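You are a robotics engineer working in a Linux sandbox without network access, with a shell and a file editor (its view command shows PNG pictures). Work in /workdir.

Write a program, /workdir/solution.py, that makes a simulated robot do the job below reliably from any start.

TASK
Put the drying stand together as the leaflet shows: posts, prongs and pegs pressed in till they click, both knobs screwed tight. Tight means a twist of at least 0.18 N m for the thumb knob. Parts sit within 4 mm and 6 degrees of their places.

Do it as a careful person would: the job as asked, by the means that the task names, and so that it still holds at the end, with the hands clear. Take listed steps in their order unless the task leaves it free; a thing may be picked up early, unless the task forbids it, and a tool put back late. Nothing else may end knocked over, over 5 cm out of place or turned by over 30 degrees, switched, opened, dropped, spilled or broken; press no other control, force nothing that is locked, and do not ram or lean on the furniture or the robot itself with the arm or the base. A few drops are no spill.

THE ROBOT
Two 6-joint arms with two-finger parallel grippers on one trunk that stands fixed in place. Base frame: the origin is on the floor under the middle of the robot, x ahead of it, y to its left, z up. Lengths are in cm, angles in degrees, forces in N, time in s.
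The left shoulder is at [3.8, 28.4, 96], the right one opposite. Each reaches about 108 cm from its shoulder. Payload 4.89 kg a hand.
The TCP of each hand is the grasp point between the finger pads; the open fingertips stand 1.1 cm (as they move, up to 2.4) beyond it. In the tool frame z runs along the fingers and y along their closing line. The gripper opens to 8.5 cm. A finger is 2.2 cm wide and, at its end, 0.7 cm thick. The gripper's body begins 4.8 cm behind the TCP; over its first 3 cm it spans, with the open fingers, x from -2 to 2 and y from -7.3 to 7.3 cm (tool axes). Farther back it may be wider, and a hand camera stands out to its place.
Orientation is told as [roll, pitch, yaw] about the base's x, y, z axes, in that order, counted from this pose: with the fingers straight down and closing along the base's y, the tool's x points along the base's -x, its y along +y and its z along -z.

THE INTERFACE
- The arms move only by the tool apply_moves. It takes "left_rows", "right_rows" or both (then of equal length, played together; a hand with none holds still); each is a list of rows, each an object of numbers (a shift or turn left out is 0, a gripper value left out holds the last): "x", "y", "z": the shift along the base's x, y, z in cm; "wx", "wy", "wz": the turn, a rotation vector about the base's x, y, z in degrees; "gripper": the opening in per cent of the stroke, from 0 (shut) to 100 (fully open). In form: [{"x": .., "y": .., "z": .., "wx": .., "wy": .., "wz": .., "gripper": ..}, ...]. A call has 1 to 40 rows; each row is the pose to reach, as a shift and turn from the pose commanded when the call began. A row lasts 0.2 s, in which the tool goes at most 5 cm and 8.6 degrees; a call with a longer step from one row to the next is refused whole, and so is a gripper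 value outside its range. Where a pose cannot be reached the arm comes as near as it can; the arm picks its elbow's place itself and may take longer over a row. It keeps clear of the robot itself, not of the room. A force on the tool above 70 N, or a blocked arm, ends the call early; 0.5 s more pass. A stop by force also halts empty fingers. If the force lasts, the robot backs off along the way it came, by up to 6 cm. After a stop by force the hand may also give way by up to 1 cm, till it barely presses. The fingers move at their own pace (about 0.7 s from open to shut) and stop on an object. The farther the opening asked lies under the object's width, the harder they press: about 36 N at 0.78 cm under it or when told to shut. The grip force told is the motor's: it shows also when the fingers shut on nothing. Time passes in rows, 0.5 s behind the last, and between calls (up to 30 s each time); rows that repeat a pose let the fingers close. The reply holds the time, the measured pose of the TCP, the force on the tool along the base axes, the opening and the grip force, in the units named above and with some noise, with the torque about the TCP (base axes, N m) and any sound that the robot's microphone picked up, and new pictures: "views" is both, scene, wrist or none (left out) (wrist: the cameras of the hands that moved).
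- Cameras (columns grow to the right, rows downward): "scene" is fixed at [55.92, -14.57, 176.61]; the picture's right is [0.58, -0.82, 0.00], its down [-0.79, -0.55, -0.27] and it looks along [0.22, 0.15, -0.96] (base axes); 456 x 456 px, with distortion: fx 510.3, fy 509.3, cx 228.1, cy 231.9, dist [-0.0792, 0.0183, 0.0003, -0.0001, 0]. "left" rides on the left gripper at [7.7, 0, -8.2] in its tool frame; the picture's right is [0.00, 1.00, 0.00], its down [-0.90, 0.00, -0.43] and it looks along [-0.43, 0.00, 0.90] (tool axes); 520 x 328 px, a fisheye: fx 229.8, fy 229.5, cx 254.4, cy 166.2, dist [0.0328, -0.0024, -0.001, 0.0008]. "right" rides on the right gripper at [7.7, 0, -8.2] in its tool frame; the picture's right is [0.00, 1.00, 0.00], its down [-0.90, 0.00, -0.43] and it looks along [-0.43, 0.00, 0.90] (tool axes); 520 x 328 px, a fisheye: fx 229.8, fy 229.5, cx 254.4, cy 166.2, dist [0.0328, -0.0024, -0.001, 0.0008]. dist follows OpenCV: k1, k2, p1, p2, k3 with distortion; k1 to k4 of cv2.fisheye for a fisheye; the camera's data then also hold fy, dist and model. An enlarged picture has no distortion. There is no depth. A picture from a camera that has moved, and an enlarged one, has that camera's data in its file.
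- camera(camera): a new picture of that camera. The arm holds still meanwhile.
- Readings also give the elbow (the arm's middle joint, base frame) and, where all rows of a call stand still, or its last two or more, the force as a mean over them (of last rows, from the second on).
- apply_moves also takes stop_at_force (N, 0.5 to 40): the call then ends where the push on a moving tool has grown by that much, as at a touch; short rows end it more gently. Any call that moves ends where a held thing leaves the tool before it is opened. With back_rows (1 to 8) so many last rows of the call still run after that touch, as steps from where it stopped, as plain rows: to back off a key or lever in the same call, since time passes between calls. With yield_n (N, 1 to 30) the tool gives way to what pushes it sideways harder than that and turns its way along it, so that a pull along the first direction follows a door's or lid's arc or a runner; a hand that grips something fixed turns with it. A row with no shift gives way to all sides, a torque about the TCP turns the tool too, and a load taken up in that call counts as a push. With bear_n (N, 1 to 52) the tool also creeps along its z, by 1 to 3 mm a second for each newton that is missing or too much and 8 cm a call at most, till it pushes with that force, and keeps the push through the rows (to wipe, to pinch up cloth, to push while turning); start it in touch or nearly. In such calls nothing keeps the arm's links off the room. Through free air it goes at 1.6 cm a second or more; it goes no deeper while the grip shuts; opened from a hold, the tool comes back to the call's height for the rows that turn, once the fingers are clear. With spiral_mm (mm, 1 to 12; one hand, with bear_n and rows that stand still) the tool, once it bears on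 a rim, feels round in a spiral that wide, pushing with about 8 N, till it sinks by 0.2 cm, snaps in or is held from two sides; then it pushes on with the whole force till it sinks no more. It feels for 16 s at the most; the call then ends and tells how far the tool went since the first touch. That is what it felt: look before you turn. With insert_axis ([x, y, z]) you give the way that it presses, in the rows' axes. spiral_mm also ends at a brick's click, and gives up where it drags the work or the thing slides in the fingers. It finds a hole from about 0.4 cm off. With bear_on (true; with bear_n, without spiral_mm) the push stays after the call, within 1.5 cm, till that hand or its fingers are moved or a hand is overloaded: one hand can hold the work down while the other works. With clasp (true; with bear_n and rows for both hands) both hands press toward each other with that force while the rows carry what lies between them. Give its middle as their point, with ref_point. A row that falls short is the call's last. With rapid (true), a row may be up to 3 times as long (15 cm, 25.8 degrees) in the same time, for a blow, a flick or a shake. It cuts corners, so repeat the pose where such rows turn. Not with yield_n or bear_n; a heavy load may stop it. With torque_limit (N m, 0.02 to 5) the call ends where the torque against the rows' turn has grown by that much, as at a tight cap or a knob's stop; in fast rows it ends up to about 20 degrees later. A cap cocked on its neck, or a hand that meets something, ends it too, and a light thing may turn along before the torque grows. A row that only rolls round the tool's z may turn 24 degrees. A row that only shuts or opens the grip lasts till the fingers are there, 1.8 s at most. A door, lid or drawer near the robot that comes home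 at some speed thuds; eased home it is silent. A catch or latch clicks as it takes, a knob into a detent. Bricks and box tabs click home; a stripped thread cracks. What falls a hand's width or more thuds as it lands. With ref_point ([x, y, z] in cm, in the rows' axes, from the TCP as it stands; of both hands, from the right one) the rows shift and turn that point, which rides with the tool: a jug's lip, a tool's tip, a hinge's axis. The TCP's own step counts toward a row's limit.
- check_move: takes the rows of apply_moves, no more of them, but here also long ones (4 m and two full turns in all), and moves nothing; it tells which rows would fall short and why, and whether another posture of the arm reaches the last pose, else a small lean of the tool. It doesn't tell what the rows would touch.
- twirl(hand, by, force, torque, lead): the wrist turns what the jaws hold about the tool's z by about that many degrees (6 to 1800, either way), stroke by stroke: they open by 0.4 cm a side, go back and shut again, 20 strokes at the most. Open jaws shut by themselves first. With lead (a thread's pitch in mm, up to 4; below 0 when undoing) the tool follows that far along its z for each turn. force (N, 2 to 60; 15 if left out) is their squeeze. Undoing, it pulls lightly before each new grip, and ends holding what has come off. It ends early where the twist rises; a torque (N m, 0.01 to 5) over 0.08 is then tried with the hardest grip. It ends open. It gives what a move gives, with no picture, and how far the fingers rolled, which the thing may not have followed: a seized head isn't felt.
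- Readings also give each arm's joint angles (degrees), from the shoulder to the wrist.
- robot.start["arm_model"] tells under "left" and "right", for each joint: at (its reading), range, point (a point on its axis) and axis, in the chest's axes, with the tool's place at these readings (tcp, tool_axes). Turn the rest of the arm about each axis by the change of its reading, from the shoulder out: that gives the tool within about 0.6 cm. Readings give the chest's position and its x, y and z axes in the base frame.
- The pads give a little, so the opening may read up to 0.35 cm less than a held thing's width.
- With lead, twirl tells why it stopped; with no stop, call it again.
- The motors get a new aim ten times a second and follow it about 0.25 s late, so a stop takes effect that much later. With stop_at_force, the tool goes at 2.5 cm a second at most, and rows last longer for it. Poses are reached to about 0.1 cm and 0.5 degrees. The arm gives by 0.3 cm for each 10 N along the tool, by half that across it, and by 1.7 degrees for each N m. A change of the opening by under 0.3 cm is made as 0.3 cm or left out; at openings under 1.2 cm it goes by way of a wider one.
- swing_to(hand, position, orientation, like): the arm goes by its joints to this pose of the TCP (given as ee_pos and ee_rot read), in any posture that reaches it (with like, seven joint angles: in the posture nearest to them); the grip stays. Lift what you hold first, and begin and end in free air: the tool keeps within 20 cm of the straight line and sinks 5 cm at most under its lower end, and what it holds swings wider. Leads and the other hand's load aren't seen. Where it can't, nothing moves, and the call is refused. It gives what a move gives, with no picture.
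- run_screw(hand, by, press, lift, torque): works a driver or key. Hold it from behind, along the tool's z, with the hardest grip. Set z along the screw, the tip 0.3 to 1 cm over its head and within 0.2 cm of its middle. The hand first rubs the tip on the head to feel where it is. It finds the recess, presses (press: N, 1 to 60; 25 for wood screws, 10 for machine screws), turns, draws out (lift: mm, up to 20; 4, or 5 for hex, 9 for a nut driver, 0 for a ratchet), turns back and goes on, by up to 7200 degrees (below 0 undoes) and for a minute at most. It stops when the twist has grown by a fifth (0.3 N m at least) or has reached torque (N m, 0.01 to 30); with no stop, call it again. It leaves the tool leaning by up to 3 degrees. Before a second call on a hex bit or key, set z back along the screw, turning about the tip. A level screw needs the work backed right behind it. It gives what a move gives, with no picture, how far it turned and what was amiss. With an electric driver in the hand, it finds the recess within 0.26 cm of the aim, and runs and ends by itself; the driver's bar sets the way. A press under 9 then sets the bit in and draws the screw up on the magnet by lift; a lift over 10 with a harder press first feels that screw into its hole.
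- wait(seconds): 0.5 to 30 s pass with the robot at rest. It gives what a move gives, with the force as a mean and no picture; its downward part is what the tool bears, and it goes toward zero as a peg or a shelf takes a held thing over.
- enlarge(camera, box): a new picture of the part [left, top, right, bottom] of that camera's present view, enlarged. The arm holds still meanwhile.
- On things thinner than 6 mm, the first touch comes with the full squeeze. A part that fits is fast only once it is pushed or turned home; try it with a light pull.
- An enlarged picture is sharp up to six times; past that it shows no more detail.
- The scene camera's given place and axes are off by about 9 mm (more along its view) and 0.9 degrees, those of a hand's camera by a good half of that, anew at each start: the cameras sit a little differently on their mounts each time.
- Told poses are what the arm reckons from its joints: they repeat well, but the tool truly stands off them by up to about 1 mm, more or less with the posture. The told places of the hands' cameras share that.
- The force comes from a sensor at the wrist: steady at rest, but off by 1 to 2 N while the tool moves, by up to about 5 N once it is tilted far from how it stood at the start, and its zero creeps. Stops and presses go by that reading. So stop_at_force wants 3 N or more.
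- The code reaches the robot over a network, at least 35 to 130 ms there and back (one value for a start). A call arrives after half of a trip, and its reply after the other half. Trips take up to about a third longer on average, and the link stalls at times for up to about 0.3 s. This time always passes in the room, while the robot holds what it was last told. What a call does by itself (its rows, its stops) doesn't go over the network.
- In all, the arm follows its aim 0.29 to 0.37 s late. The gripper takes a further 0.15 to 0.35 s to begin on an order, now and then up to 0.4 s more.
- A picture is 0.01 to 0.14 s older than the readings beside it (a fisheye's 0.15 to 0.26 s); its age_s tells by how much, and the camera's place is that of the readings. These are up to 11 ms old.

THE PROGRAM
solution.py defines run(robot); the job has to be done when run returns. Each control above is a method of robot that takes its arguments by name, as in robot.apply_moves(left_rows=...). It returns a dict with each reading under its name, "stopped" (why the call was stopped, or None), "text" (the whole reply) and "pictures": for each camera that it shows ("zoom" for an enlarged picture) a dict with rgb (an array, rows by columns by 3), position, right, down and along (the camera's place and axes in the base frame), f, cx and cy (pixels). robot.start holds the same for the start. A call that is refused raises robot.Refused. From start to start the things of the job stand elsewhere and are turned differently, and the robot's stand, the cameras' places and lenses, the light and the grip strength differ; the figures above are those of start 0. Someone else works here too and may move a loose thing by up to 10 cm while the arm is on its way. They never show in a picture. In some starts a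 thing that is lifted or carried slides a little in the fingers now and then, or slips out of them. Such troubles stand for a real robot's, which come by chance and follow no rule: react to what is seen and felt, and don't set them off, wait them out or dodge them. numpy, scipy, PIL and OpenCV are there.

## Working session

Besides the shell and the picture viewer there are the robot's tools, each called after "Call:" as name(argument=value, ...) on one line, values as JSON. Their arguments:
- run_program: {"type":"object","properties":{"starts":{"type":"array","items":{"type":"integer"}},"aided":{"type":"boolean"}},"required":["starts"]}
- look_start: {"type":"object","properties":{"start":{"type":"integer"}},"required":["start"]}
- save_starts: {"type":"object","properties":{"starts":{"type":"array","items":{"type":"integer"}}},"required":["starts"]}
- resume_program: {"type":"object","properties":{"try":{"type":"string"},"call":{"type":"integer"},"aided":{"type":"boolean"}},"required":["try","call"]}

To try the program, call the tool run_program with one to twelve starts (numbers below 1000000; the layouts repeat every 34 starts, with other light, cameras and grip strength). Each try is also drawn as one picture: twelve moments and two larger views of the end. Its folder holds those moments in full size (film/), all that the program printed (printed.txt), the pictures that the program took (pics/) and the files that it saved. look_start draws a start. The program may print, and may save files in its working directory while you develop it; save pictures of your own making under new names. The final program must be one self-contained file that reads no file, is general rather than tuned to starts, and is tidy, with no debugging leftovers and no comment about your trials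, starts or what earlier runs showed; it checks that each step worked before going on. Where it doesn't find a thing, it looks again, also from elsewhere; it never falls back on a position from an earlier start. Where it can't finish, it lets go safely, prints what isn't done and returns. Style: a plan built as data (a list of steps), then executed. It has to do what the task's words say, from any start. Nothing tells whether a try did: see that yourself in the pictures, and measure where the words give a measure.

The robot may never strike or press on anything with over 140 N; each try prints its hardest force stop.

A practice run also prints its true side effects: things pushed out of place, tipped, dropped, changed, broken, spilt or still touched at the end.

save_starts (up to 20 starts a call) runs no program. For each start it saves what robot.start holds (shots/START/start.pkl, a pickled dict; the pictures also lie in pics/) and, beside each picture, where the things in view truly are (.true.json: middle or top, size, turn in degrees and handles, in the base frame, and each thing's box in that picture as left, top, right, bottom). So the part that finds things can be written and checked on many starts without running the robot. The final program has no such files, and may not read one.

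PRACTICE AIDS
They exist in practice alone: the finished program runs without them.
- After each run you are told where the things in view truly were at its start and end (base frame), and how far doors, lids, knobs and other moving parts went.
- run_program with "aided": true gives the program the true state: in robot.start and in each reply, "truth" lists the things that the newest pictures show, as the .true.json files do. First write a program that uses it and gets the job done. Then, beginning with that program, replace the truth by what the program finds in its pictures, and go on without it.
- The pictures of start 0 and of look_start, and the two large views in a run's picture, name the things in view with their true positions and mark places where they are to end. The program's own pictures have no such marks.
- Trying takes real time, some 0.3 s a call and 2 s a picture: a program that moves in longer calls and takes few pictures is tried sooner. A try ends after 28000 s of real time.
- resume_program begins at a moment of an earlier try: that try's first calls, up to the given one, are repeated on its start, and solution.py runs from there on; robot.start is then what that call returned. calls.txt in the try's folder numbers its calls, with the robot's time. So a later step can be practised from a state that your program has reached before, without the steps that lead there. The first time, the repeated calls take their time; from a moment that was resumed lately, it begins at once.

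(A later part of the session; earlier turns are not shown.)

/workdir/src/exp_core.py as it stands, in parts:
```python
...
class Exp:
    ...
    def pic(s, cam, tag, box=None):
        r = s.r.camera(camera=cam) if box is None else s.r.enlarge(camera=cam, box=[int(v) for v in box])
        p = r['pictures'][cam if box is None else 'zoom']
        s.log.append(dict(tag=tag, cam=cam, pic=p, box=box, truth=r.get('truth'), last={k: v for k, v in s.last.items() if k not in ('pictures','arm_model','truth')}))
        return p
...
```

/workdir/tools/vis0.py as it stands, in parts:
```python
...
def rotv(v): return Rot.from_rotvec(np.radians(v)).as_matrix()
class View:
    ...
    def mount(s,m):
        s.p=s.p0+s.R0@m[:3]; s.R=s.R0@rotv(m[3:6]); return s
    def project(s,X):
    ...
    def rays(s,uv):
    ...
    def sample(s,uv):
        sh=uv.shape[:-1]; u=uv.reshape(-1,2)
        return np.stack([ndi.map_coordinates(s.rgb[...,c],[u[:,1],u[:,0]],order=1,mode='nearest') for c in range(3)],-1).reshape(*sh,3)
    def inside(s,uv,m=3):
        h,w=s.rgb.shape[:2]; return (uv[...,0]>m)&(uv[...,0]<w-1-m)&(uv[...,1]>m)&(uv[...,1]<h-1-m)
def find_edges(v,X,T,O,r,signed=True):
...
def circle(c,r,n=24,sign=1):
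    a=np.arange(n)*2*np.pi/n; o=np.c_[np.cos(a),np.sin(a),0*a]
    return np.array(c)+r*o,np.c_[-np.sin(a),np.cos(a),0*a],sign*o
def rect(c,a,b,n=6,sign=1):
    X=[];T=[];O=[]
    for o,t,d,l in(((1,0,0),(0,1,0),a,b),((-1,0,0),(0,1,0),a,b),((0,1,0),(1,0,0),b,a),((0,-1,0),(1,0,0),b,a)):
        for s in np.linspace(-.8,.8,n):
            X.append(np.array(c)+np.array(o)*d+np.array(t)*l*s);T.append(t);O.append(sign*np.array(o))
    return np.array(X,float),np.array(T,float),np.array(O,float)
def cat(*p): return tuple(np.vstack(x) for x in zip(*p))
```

View /workdir/pics/sheet.png

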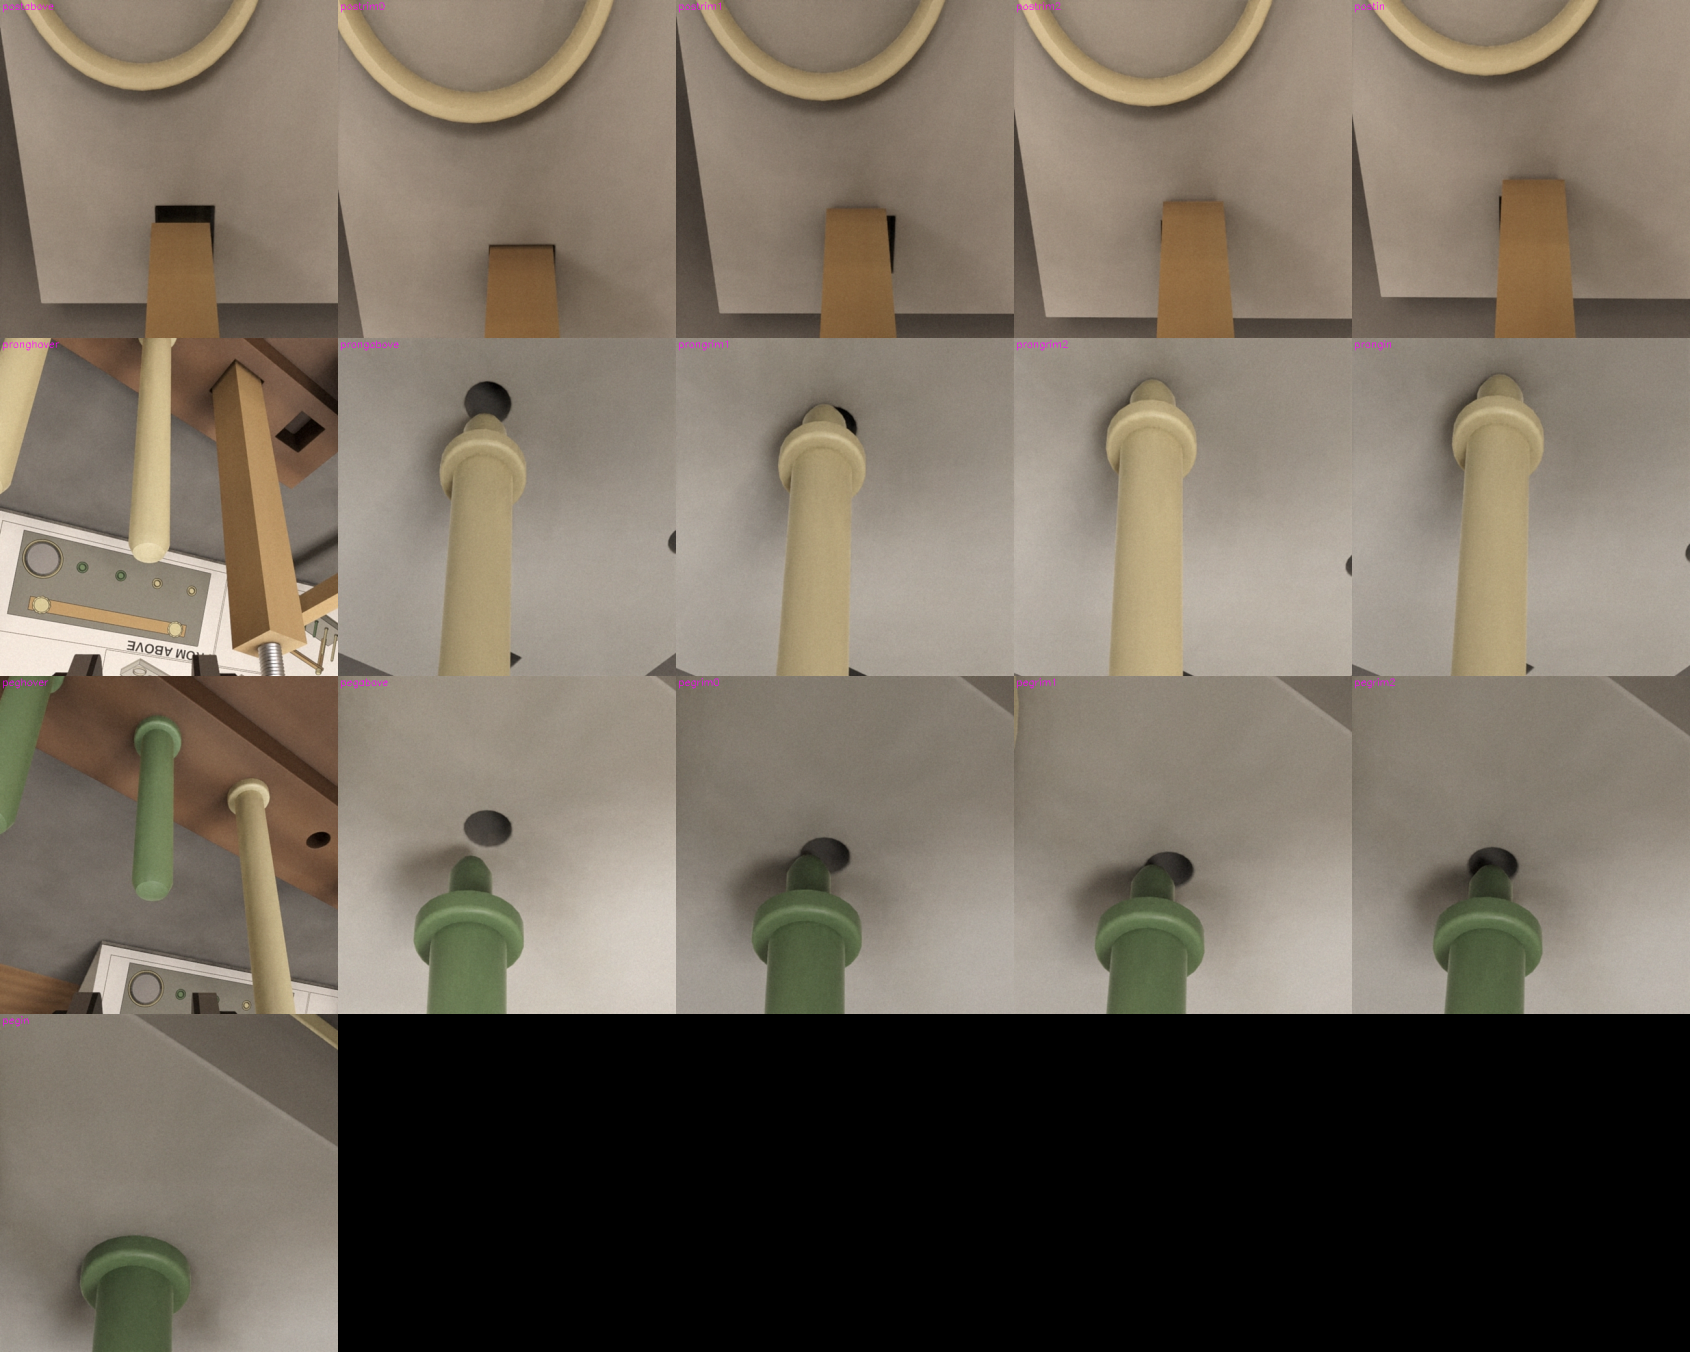

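```bash
cd /workdir
cat > tools/conv.py <<'EOF'
from vis0 import *
L=pickle.load(open('runs/005_start0/log.pkl','rb'))
V=[View(l['pic']) for l in L if l['tag'].startswith('c')]
g=[-13.8,-7,-.2,6.6]
M=cat(rect((0,0,0),17,7,20),*[circle((g[i],-3,0),[.5,.5,.4,.4][i],16,-1) for i in range(4)],rect((12,4.6,0),.94,.94,4,-1),rect((-12,4.6,0),.94,.94,4,-1))
R=rotv([0,0,-90.6]); W=(M[0]@R.T+[81.47,21.32,77.54],M[1]@R.T,M[2]@R.T)
m=np.array([-.188,-.143,.361,.18,-.123,-.221])
for v,l in zip(V,L):
    v.mount(m); c0=v.c.copy()
    for r in (8,5,3):
        e,n,ok=find_edges(v,*W,r)
        s=least_squares(lambda d:((v.project(W[0])+d-e)*n).sum(1)[ok],[0,0],loss='cauchy',f_scale=.5); v.c=v.c+s.x
    print(l['box'],v.f[0],v.pic['cx'],v.pic['cy'],'offset px',(v.c-c0).round(2),'in raw px',((v.c-c0)/v.f*229.8).round(2),ok.sum(),np.median(abs(s.fun)).round(2))
    if l['box']:
        b=l['box']; r=V[0]; r0=View(r.pic); z=View(v.pic)
        cs=np.array([[b[0],b[1]],[b[2],b[1]],[b[0],b[3]],[b[2],b[3]],[(b[0]+b[2])/2,(b[1]+b[3])/2]])
        print('    ',z.project(r0.p+r0.rays(cs)*1000).round(0).tolist())
EOF
python3 tools/conv.py; grep -h -o '{"name": "drying stand leaflet[^}]*}' shots/*/pics/*.true.json | sort -u | cut -c1-170 | head -30
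```

```text
None 229.8 254.4 166.2 offset px [0.13 0.07] in raw px [0.13 0.07] 176 0.14
[100, 0, 420, 320] 253.3 246.3 274.8 offset px [0.5 0.4] in raw px [0.45 0.37] 176 0.05
     [[-0.0, 9.0], [520.0, -0.0], [8.0, 512.0], [510.0, 520.0], [252.0, 268.0]]
[180, 60, 340, 220] 669.8 240.2 350.2 offset px [1.69 1.92] in raw px [0.58 0.66] 91 0.56
     [[-0.0, 7.0], [520.0, 3.0], [12.0, 515.0], [505.0, 517.0], [257.0, 273.0]]
[200, 80, 290, 170] 1249.1 315.1 498.7 offset px [1.69 4.02] in raw px [0.31 0.74] 39 0.94
     [[1.0, -0.0], [519.0, 5.0], [14.0, 520.0], [510.0, 519.0], [263.0, 272.0]]
[300, 90, 390, 180] 1069.2 -214.9 430.6 offset px [3.29 3.33] in raw px [0.71 0.72] 75 0.35
     [[7.0, 59.0], [520.0, 17.0], [0.0, 496.0], [492.0, 503.0], [230.0, 277.0]]
[140, 120, 260, 200] 911.3 497.4 287.5 offset px [2.56 2.49] in raw px [0.65 0.63] 45 0.26
     [[-0.0, 86.0], [520.0, 102.0], [3.0, 434.0], [520.0, 423.0], [278.0, 262.0]]
```

```bash
cd /workdir; cat > tools/conv.py <<'EOF'
from vis0 import *
def reg(raw,z):
    h,w=raw.rgb.shape[:2]; uu=np.stack(np.meshgrid(np.arange(w),np.arange(h)),-1).reshape(-1,2).astype(float)
    k=z.f[0]/raw.f[0]; z.rgb=cv2.GaussianBlur(z.rgb,(0,0),0.7*k); z.R=raw.R; z.p=raw.p
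    ok=z.inside(z.project(raw.p+raw.rays(uu)*100),25); uu=uu[ok]; a=raw.rgb.reshape(-1,3)[ok].mean(1)
    def res(d):
        b=z.sample(z.project(raw.p+raw.rays(uu+d[:2])*100)).mean(1); return b*d[2]+d[3]-a
    s=least_squares(res,[0.1,0.1,1,0],diff_step=None,loss='soft_l1',x_scale=[1,1,.1,10]); print(round(k,2),s.x.round(3))
L=pickle.load(open('runs/005_start0/log.pkl','rb'))
V=[View(l['pic']) for l in L if l['tag'].startswith('c')]
for z in V[1:]: reg(V[0],z)
import json
def load(f):
    d=json.load(open(f+'.json')); d['rgb']=cv2.imread(f+'.png')[...,::-1]; return View(d)
raw=View(pickle.load(open('shots/0/start.pkl','rb'))['pictures']['scene'])
for i in (1,3,7,9,11): reg(raw,load(f'runs/003_start0/pics/{i:03d}_zoom'))
EOF
python3 tools/conv.py; grep -l leaflet shots/*/pics/*.true.json | wc -l;  python3 - <<'EOF'
import pickle
L=pickle.load(open('/workdir/runs/008_start0/log.pkl','rb'))
for l in L:
    for t in l['truth'] or []:
        if 'leaf' in t['name']: print(t); break
    else: continue
    break
EOF
```

```text
1.1 [ 0.254  0.157  1.114 23.396]
2.91 [ 0.09   0.213  1.115 30.482]
5.44 [ 0.201  0.252  0.907 62.526]
4.65 [ 0.404  0.396  1.164 25.124]
3.97 [ 0.311  0.13   1.128 36.099]
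1.7 [ 0.161  0.08   1.001 10.84 ]
4.38 [ 0.34   0.156  1.067 11.869]
5.66 [0.106 0.151 1.183 7.779]
5.68 [0.217 0.294 1.153 8.687]
4.53 [ 0.176  0.252  1.155 10.283]
0
{'name': 'drying stand leaflet', 'centre': [111.4, 5.7, 87.3], 'size': [42.0, 19.3, 26.5], 'yaw': -76.0, 'tilt': 0, 'foot_top_z': [74.0, 100.5]}
```

```bash
cd /workdir; ls -la . src tools shots runs; cat src/exp_core.py; cat tools/vis0.py
```

```text
.:
total 10236
drwxr-xr-x  8 agent agent     4096 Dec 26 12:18 .
drwxr-xr-x 22 root  root      4096 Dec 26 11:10 ..
-rw-r--r--  1 agent agent 10433915 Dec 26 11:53 log008.pkl
drwxr-xr-x  2 agent agent     4096 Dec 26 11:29 pics
drwxr-xr-x 13 agent agent     4096 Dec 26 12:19 runs
drwxr-xr-x 26 agent agent     4096 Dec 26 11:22 shots
-rw-r--r--  1 agent agent     5146 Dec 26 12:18 solution.py
drwxr-xr-x  2 agent agent     4096 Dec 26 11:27 src
drwxr-xr-x  3 agent agent     4096 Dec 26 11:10 start0
drwxr-xr-x  2 agent agent     4096 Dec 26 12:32 tools

runs:
total 52
drwxr-xr-x 13 agent agent 4096 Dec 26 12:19 .
drwxr-xr-x  8 agent agent 4096 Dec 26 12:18 ..
drwxr-xr-x  4 agent agent 4096 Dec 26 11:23 003_start0
drwxr-xr-x  4 agent agent 4096 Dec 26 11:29 004_start0
drwxr-xr-x  4 agent agent 4096 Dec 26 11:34 005_start0
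drwxr-xr-x  4 agent agent 4096 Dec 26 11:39 006_start0
drwxr-xr-x  4 agent agent 4096 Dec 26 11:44 007_start0
drwxr-xr-x  4 agent agent 4096 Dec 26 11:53 008_start0
drwxr-xr-x  4 agent agent 4096 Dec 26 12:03 009_start0
drwxr-xr-x  4 agent agent 4096 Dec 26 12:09 010_start0
drwxr-xr-x  4 agent agent 4096 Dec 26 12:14 011_start0
drwxr-xr-x  4 agent agent 4096 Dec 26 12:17 012_start0
drwxr-xr-x  4 agent agent 4096 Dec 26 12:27 013_start0

shots:
total 104
drwxr-xr-x 26 agent agent 4096 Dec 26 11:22 .
drwxr-xr-x  8 agent agent 4096 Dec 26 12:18 ..
drwxr-xr-x  3 agent agent 4096 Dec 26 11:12 0
drwxr-xr-x  3 agent agent 4096 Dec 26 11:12 1
drwxr-xr-x  3 agent agent 4096 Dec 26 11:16 10
drwxr-xr-x  3 agent agent 4096 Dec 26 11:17 11
drwxr-xr-x  3 agent agent 4096 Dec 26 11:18 12
drwxr-xr-x  3 agent agent 4096 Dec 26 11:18 13
drwxr-xr-x  3 agent agent 4096 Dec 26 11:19 14
drwxr-xr-x  3 agent agent 4096 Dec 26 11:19 15
drwxr-xr-x  3 agent agent 4096 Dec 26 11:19 16
drwxr-xr-x  3 agent agent 4096 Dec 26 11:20 17
drwxr-xr-x  3 agent agent 4096 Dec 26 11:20 18
drwxr-xr-x  3 agent agent 4096 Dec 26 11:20 19
drwxr-xr-x  3 agent agent 4096 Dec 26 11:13 2
drwxr-xr-x  3 agent agent 4096 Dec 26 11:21 20
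drwxr-xr-x  3 agent agent 4096 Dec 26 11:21 21
drwxr-xr-x  3 agent agent 4096 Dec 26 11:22 22
drwxr-xr-x  3 agent agent 4096 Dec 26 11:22 23
drwxr-xr-x  3 agent agent 4096 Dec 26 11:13 3
drwxr-xr-x  3 agent agent 4096 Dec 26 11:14 4
drwxr-xr-x  3 agent agent 4096 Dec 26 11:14 5
drwxr-xr-x  3 agent agent 4096 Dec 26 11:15 6
drwxr-xr-x  3 agent agent 4096 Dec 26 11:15 7
drwxr-xr-x  3 agent agent 4096 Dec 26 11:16 8
drwxr-xr-x  3 agent agent 4096 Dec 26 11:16 9

src:
total 12
drwxr-xr-x 2 agent agent 4096 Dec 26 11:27 .
drwxr-xr-x 8 agent agent 4096 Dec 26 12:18 ..
-rw-r--r-- 1 agent agent 2776 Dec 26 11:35 exp_core.py

tools:
total 28
drwxr-xr-x 2 agent agent 4096 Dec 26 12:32 .
drwxr-xr-x 8 agent agent 4096 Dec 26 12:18 ..
-rw-r--r-- 1 agent agent 1785 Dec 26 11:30 ba_base.py
-rw-r--r-- 1 agent agent  964 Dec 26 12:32 conv.py
-rwxr-xr-x 1 agent agent  233 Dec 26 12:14 pr.sh
-rw-r--r-- 1 agent agent  853 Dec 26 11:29 sheet.py
-rw-r--r-- 1 agent agent 3573 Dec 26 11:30 vis0.py
import pickle, time
import numpy as np, cv2
from scipy.spatial.transform import Rotation as Rot
R0 = np.diag([-1., 1., -1.])
def rotv(v): return Rot.from_rotvec(np.radians(v)).as_matrix()
def tool(yaw=0, tilt=0):
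    return rotv([0,0,yaw]) @ rotv([0,-tilt,0]) @ R0
class Exp:
    def __init__(s, robot):
        s.r = robot; s.last = robot.start; s.n = 0; s.log = []
    def pose(s, h):
        return np.array(s.last[h+'_ee_pos']), Rot.from_euler('xyz', s.last[h+'_ee_rot'], degrees=True).as_matrix() @ R0
    def call(s, name, **k):
        r = getattr(s.r, name)(**k)
        if 'left_ee_pos' in r or 'right_ee_pos' in r:
            s.last = {**s.last, **r}
        return r
    def rows(s, h, p, R, step=4.0, turn=7.0):
        p0, Ra = s.pose(h)
        d = np.array(p, float) - p0
        w = np.degrees(Rot.from_matrix(R @ Ra.T).as_rotvec())
        n = int(max(1, np.ceil(np.linalg.norm(d)/step), np.ceil(np.linalg.norm(w)/turn)))
        return [dict(zip(('x','y','z','wx','wy','wz'), map(float, np.r_[d, w]*(i+1)/n))) for i in range(n)]
    def move(s, h, p, R=None, grip=None, step=4.0, hold=1, show=False, **k):
        if R is None: R = s.pose(h)[1]
        while True:
            rows = s.rows(h, p, R, step)
            if len(rows) + hold <= 40: break
            s.call('apply_moves', **{h+'_rows': rows[:30]})
        rows += [dict(rows[-1]) for _ in range(hold)]
        if grip is not None:
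            for r in rows: r['gripper'] = grip
        r = s.call('apply_moves', **{h+'_rows': rows}, **k)
        if show or r['stopped']: s.show(h, r)
        return r
    def show(s, h, r):
        print(' | '.join(l for l in r['text'].split('\n') if not l.startswith(('right_' if h=='left' else 'left_', 'chest')) and 'elbow' not in l))
    def grip(s, h, g, show=True):
        r = s.call('apply_moves', **{h+'_rows': [{'gripper': g}]})
        if show: s.show(h, r)
        return r
    def pic(s, cam, tag, box=None):
        r = s.r.camera(camera=cam) if box is None else s.r.enlarge(camera=cam, box=[int(v) for v in box])
        p = r['pictures'][cam if box is None else 'zoom']
        s.log.append(dict(tag=tag, cam=cam, pic=p, box=box, truth=r.get('truth'), last={k: v for k, v in s.last.items() if k not in ('pictures','arm_model','truth')}))
        return p
    def save(s):
        pickle.dump(s.log, open('log.pkl', 'wb'))
def tr(r,*names):
    for t in r['truth']:
        if any(n in t['name'] for n in names): print('   T',{k:v for k,v in t.items() if k not in('size','box')})
def _show(s,h,r):
    keep=('time',h+'_ee',h+'_contact',h+'_mean',h+'_ft',h+'_finger')
    print(' | '.join(l.replace(h+'_','') for l in r['text'].split('\n') if l.startswith(keep) or not l.startswith(('left_','right_','chest','left j','right j'))))
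Exp.show=_show
import numpy as np, cv2, pickle
from scipy.spatial.transform import Rotation as Rot
from scipy.optimize import least_squares
from scipy import ndimage as ndi
def rotv(v): return Rot.from_rotvec(np.radians(v)).as_matrix()
class View:
    def __init__(s,pic,cam=None):
        s.pic=pic; s.cam=cam; s.rgb=pic['rgb'].astype(np.float32)
        R=np.c_[pic['right'],pic['down'],pic['along']]; u,_,vt=np.linalg.svd(R); s.R0=u@vt; s.p0=np.array(pic['position'],float)
        s.R,s.p=s.R0,s.p0; s.model=pic.get('model'); s.f=np.array([pic['f'],pic.get('fy',pic['f'])]); s.c=np.array([pic['cx'],pic['cy']]); s.k=pic.get('dist')
    def mount(s,m):
        s.p=s.p0+s.R0@m[:3]; s.R=s.R0@rotv(m[3:6]); return s
    def project(s,X):
        q=(np.asarray(X,float)-s.p)@s.R
        if s.model=='fisheye':
            r=np.hypot(q[...,0],q[...,1])+1e-12; t=np.arctan2(r,q[...,2]); k=s.k
            d=t*(1+k[0]*t**2+k[1]*t**4+k[2]*t**6+k[3]*t**8); xy=q[...,:2]*(d/r)[...,None]
        else:
            xy=q[...,:2]/np.maximum(q[...,2:],1e-3)
            if s.model=='radial':
                k=s.k; x,y=xy[...,0],xy[...,1]; r2=x*x+y*y; g=1+k[0]*r2+k[1]*r2**2+k[4]*r2**3
                xy=np.stack([x*g+2*k[2]*x*y+k[3]*(r2+2*x*x),y*g+k[2]*(r2+2*y*y)+2*k[3]*x*y],-1)
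        return xy*s.f+s.c
    def rays(s,uv):
        xy=(np.asarray(uv,float)-s.c)/s.f
        if s.model=='fisheye':
            d=np.linalg.norm(xy,axis=-1)+1e-12; t=d.copy(); k=s.k
            for _ in range(10): t=d/(1+k[0]*t**2+k[1]*t**4+k[2]*t**6+k[3]*t**8)
            q=np.concatenate([xy*(np.sin(t)/d)[...,None],np.cos(t)[...,None]],-1)
        else:
            u=xy.copy()
            if s.model=='radial':
                for _ in range(10):
                    r2=(u*u).sum(-1,keepdims=True); u=xy/(1+s.k[0]*r2+s.k[1]*r2**2)
            q=np.concatenate([u,np.ones_like(u[...,:1])],-1); q/=np.linalg.norm(q,axis=-1,keepdims=True)
        return q@s.R.T
    def on_z(s,uv,z):
        d=s.rays(uv); return s.p+d*((z-s.p[2])/d[...,2:])
    def sample(s,uv):
        sh=uv.shape[:-1]; u=uv.reshape(-1,2)
        return np.stack([ndi.map_coordinates(s.rgb[...,c],[u[:,1],u[:,0]],order=1,mode='nearest') for c in range(3)],-1).reshape(*sh,3)
    def inside(s,uv,m=3):
        h,w=s.rgb.shape[:2]; return (uv[...,0]>m)&(uv[...,0]<w-1-m)&(uv[...,1]>m)&(uv[...,1]<h-1-m)
def find_edges(v,X,T,O,r,signed=True):
    u=v.project(X); t=v.project(X+0.01*T)-u; t/=np.linalg.norm(t,axis=1,keepdims=True)+1e-12
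    n=np.c_[-t[:,1],t[:,0]]; n*=np.sign(((v.project(X+0.01*O)-u)*n).sum(1))[:,None]
    s=np.arange(-r-1,r+1.01,0.5)
    P=sum(v.sample(u[:,None]+s[None,:,None]*n[:,None]+a*t[:,None]) for a in(-1,0,1))/3
    D=ndi.gaussian_filter1d(P,1.5,axis=1,order=1)*2
    g=-D.mean(-1) if signed else np.linalg.norm(D,axis=-1)/1.7
    k=np.argmax(g[:,2:-2],1)+2; i=np.arange(len(k)); a,b,c=g[i,k-1],g[i,k],g[i,k+1]
    off=s[k]+0.25*(a-c)/np.minimum(a-2*b+c,-1e-6)
    ok=v.inside(u,r+2)&(b>3)&(b>=a)&(b>=c)
    return u+off[:,None]*n,n,ok
def circle(c,r,n=24,sign=1):
    a=np.arange(n)*2*np.pi/n; o=np.c_[np.cos(a),np.sin(a),0*a]
    return np.array(c)+r*o,np.c_[-np.sin(a),np.cos(a),0*a],sign*o
def rect(c,a,b,n=6,sign=1):
    X=[];T=[];O=[]
    for o,t,d,l in(((1,0,0),(0,1,0),a,b),((-1,0,0),(0,1,0),a,b),((0,1,0),(1,0,0),b,a),((0,-1,0),(1,0,0),b,a)):
        for s in np.linspace(-.8,.8,n):
            X.append(np.array(c)+np.array(o)*d+np.array(t)*l*s);T.append(t);O.append(sign*np.array(o))
    return np.array(X,float),np.array(T,float),np.array(O,float)
def cat(*p): return tuple(np.vstack(x) for x in zip(*p))
```

```bash
cd /workdir; cat tools/ba_base.py; cat tools/sheet.py; cat tools/pr.sh; ls shots/0 shots/0/pics; cat shots/0/pics/*scene*.true.json | head -120
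```

```text
from vis0 import *
from sheet import sheet
L=pickle.load(open('runs/004_start0/log.pkl','rb'))
V=[View(l['pic']) for l in L if l['cam']=='left']
def model(g):
    return cat(rect((0,0,0),17,7,14),*[circle((g[2*i],g[2*i+1],0),g[8+i],16,-1) for i in range(4)],
       rect((g[12],g[13],0),g[16],g[16],4,-1),rect((g[14],g[15],0),g[16],g[16],4,-1))
g0=np.array([-13.5,-3,-7,-3,-0.3,-3,6.3,-3,.55,.55,.48,.48,12,4.5,-12,4.5,.95])
def world(pose,X,T,O):
    R=rotv([0,0,pose[3]]); return X@R.T+pose[:3],T@R.T,O@R.T
# hole centres by hand-free blob search for init
x=np.r_[81.4,21.4,77.5,-91,np.zeros(6),g0,np.zeros(6*len(V)),0,0]
def setv(x):
    for i,v in enumerate(V):
        v.mount(x[4:10]); d=x[27+6*i:33+6*i]; v.p=v.p+d[:3]; v.R=rotv(d[3:])@v.R
        v.c=np.array([v.pic['cx'],v.pic['cy']])+(x[-2:] if v.model is None else 0)
for it,r in enumerate([12,10,8,6,4,3,2,2]):
    setv(x); W=world(x[:4],*model(x[10:27]))
    E=[find_edges(v,*W,r*(1 if v.model else 2)) for v in V]
    def res(x):
        setv(x); X=world(x[:4],*model(x[10:27]))[0]
        return np.concatenate([(((v.project(X)-e)*n).sum(1)[ok])/0.3 for v,(e,n,ok) in zip(V,E)]+[(x[27:-2].reshape(-1,6)/[.03,.03,.03,.03,.03,.03]).ravel()*(1 if it>3 else 10), (x[10:27]-g0)*(30 if it<3 else .1),x[-2:]*(30 if it<4 else .1)])
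    s=least_squares(res,x,loss='cauchy',f_scale=max(1,r/2),max_nfev=15); x=s.x
    print(r,np.median(abs(s.fun))*0.3,x[:10].round(3))
print(x[10:27].round(3)); print(x[27:-2].reshape(-1,6).round(3)); print(x[-2:])
setv(x); ims=[]
for v in V:
    im=v.rgb.astype(np.uint8).copy()
    for u in v.project(world(x[:4],*model(x[10:27]))[0]):
        if abs(u).max()<2000: cv2.circle(im,(int(round(u[0])),int(round(u[1]))),0,(255,0,0),-1)
    ims.append(im)
sheet(ims[:3]+ims[6:9],3,'pics/sheet.png')
import sys,pickle,cv2,numpy as np
def sheet(ims,cols,out,scale=1.0,labels=None):
    H=max(i.shape[0] for i in ims);W=max(i.shape[1] for i in ims)
    rows=(len(ims)+cols-1)//cols
    S=np.zeros((rows*H,cols*W,3),np.uint8)
    for k,i in enumerate(ims):
        r,c=divmod(k,cols);S[r*H:r*H+i.shape[0],c*W:c*W+i.shape[1]]=i
        if labels: cv2.putText(S,str(labels[k]),(c*W+3,r*H+14),0,0.5,(255,0,255),1)
    if scale!=1: S=cv2.resize(S,None,fx=scale,fy=scale,interpolation=cv2.INTER_AREA if scale<1 else cv2.INTER_CUBIC)
    cv2.imwrite(out,S[...,::-1])
if __name__=='__main__':
    L=pickle.load(open(sys.argv[1]+'/log.pkl','rb'))
    cols=int(sys.argv[2]); sc=float(sys.argv[3]); tags=sys.argv[4:]
    L=[l for l in L if not tags or l['tag'] in tags]
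    sheet([l['pic']['rgb'] for l in L],cols,'/workdir/pics/sheet.png',sc,[l['tag'] for l in L])
#!/bin/bash
d=$(ls -d /workdir/runs/* | tail -1); echo $d
sed -e 's/contact_force[^|]*| //' -e 's/the commanded pose now lies.*//' -e 's/ft_torque/tq/; s/finger_gap/gap/; s/mean force/F/; s/ee_//g' $d/printed.txt | cut -c1-${1:-230}
shots/0:
pics
start.pkl

shots/0/pics:
000_left.json
000_left.png
000_left.true.json
000_right.json
000_right.png
000_right.true.json
000_scene.json
000_scene.png
000_scene.true.json
{"time_s": 0.0, "things": [{"name": "drying stand base", "centre": [81.4, 21.4, 76.1], "size": [34.0, 14.0, 4.3], "yaw": -91.0, "tilt": 0, "foot_top_z": [74.0, 78.3], "box": [72, 99, 241, 242]}, {"name": "cloth rail", "centre": [76.2, -16.5, 76.4], "size": [28.0, 2.2, 1.2], "yaw": -90.0, "tilt": 0, "foot_top_z": [75.8, 77.0], "box": [231, 247, 358, 339]}, {"name": "chopstick holder", "centre": [82.3, -2.0, 79.2], "size": [5.4, 5.4, 8.8], "yaw": 1.0, "tilt": 0, "foot_top_z": [74.8, 83.6], "box": [237, 202, 266, 240]}, {"name": "wooden post", "centre": [87.7, -4.0, 84.3], "size": [1.8, 1.8, 19.0], "yaw": -90.0, "tilt": 0, "foot_top_z": [74.8, 93.8], "box": [267, 177, 288, 217]}, {"name": "thumb knob", "centre": [70.6, -14.7, 75.0], "size": [3.0, 2.9, 2.0], "yaw": -93.0, "tilt": 0, "foot_top_z": [74.0, 76.0], "box": [262, 303, 277, 319]}, {"name": "wooden post", "centre": [87.7, -9.0, 84.3], "size": [1.8, 1.8, 19.0], "yaw": -90.0, "tilt": 0, "foot_top_z": [74.8, 93.8], "box": [288, 192, 312, 230]}, {"name": "thumb knob", "centre": [80.2, -14.7, 75.8], "size": [3.0, 2.9, 2.0], "yaw": 178.0, "tilt": 0, "foot_top_z": [74.8, 76.8], "box": [289, 262, 305, 279]}, {"name": "bottle prong", "centre": [87.7, -14.0, 82.6], "size": [1.9, 1.9, 15.0], "yaw": 180.0, "tilt": 0, "foot_top_z":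 [75.1, 90.1], "box": [310, 215, 331, 242]}, {"name": "bottle prong", "centre": [87.7, -19.0, 82.6], "size": [1.9, 1.9, 15.0], "yaw": -180.0, "tilt": 0, "foot_top_z": [75.1, 90.1], "box": [331, 231, 354, 256]}, {"name": "glass peg", "centre": [87.7, -24.0, 79.8], "size": [1.9, 1.9, 9.5], "yaw": -180.0, "tilt": 0, "foot_top_z": [75.1, 84.6], "box": [353, 255, 371, 271]}, {"name": "glass peg", "centre": [87.7, -29.0, 79.8], "size": [1.9, 1.9, 9.5], "yaw": -180.0, "tilt": 0, "foot_top_z": [75.1, 84.6], "box": [374, 270, 394, 285]}]}
```

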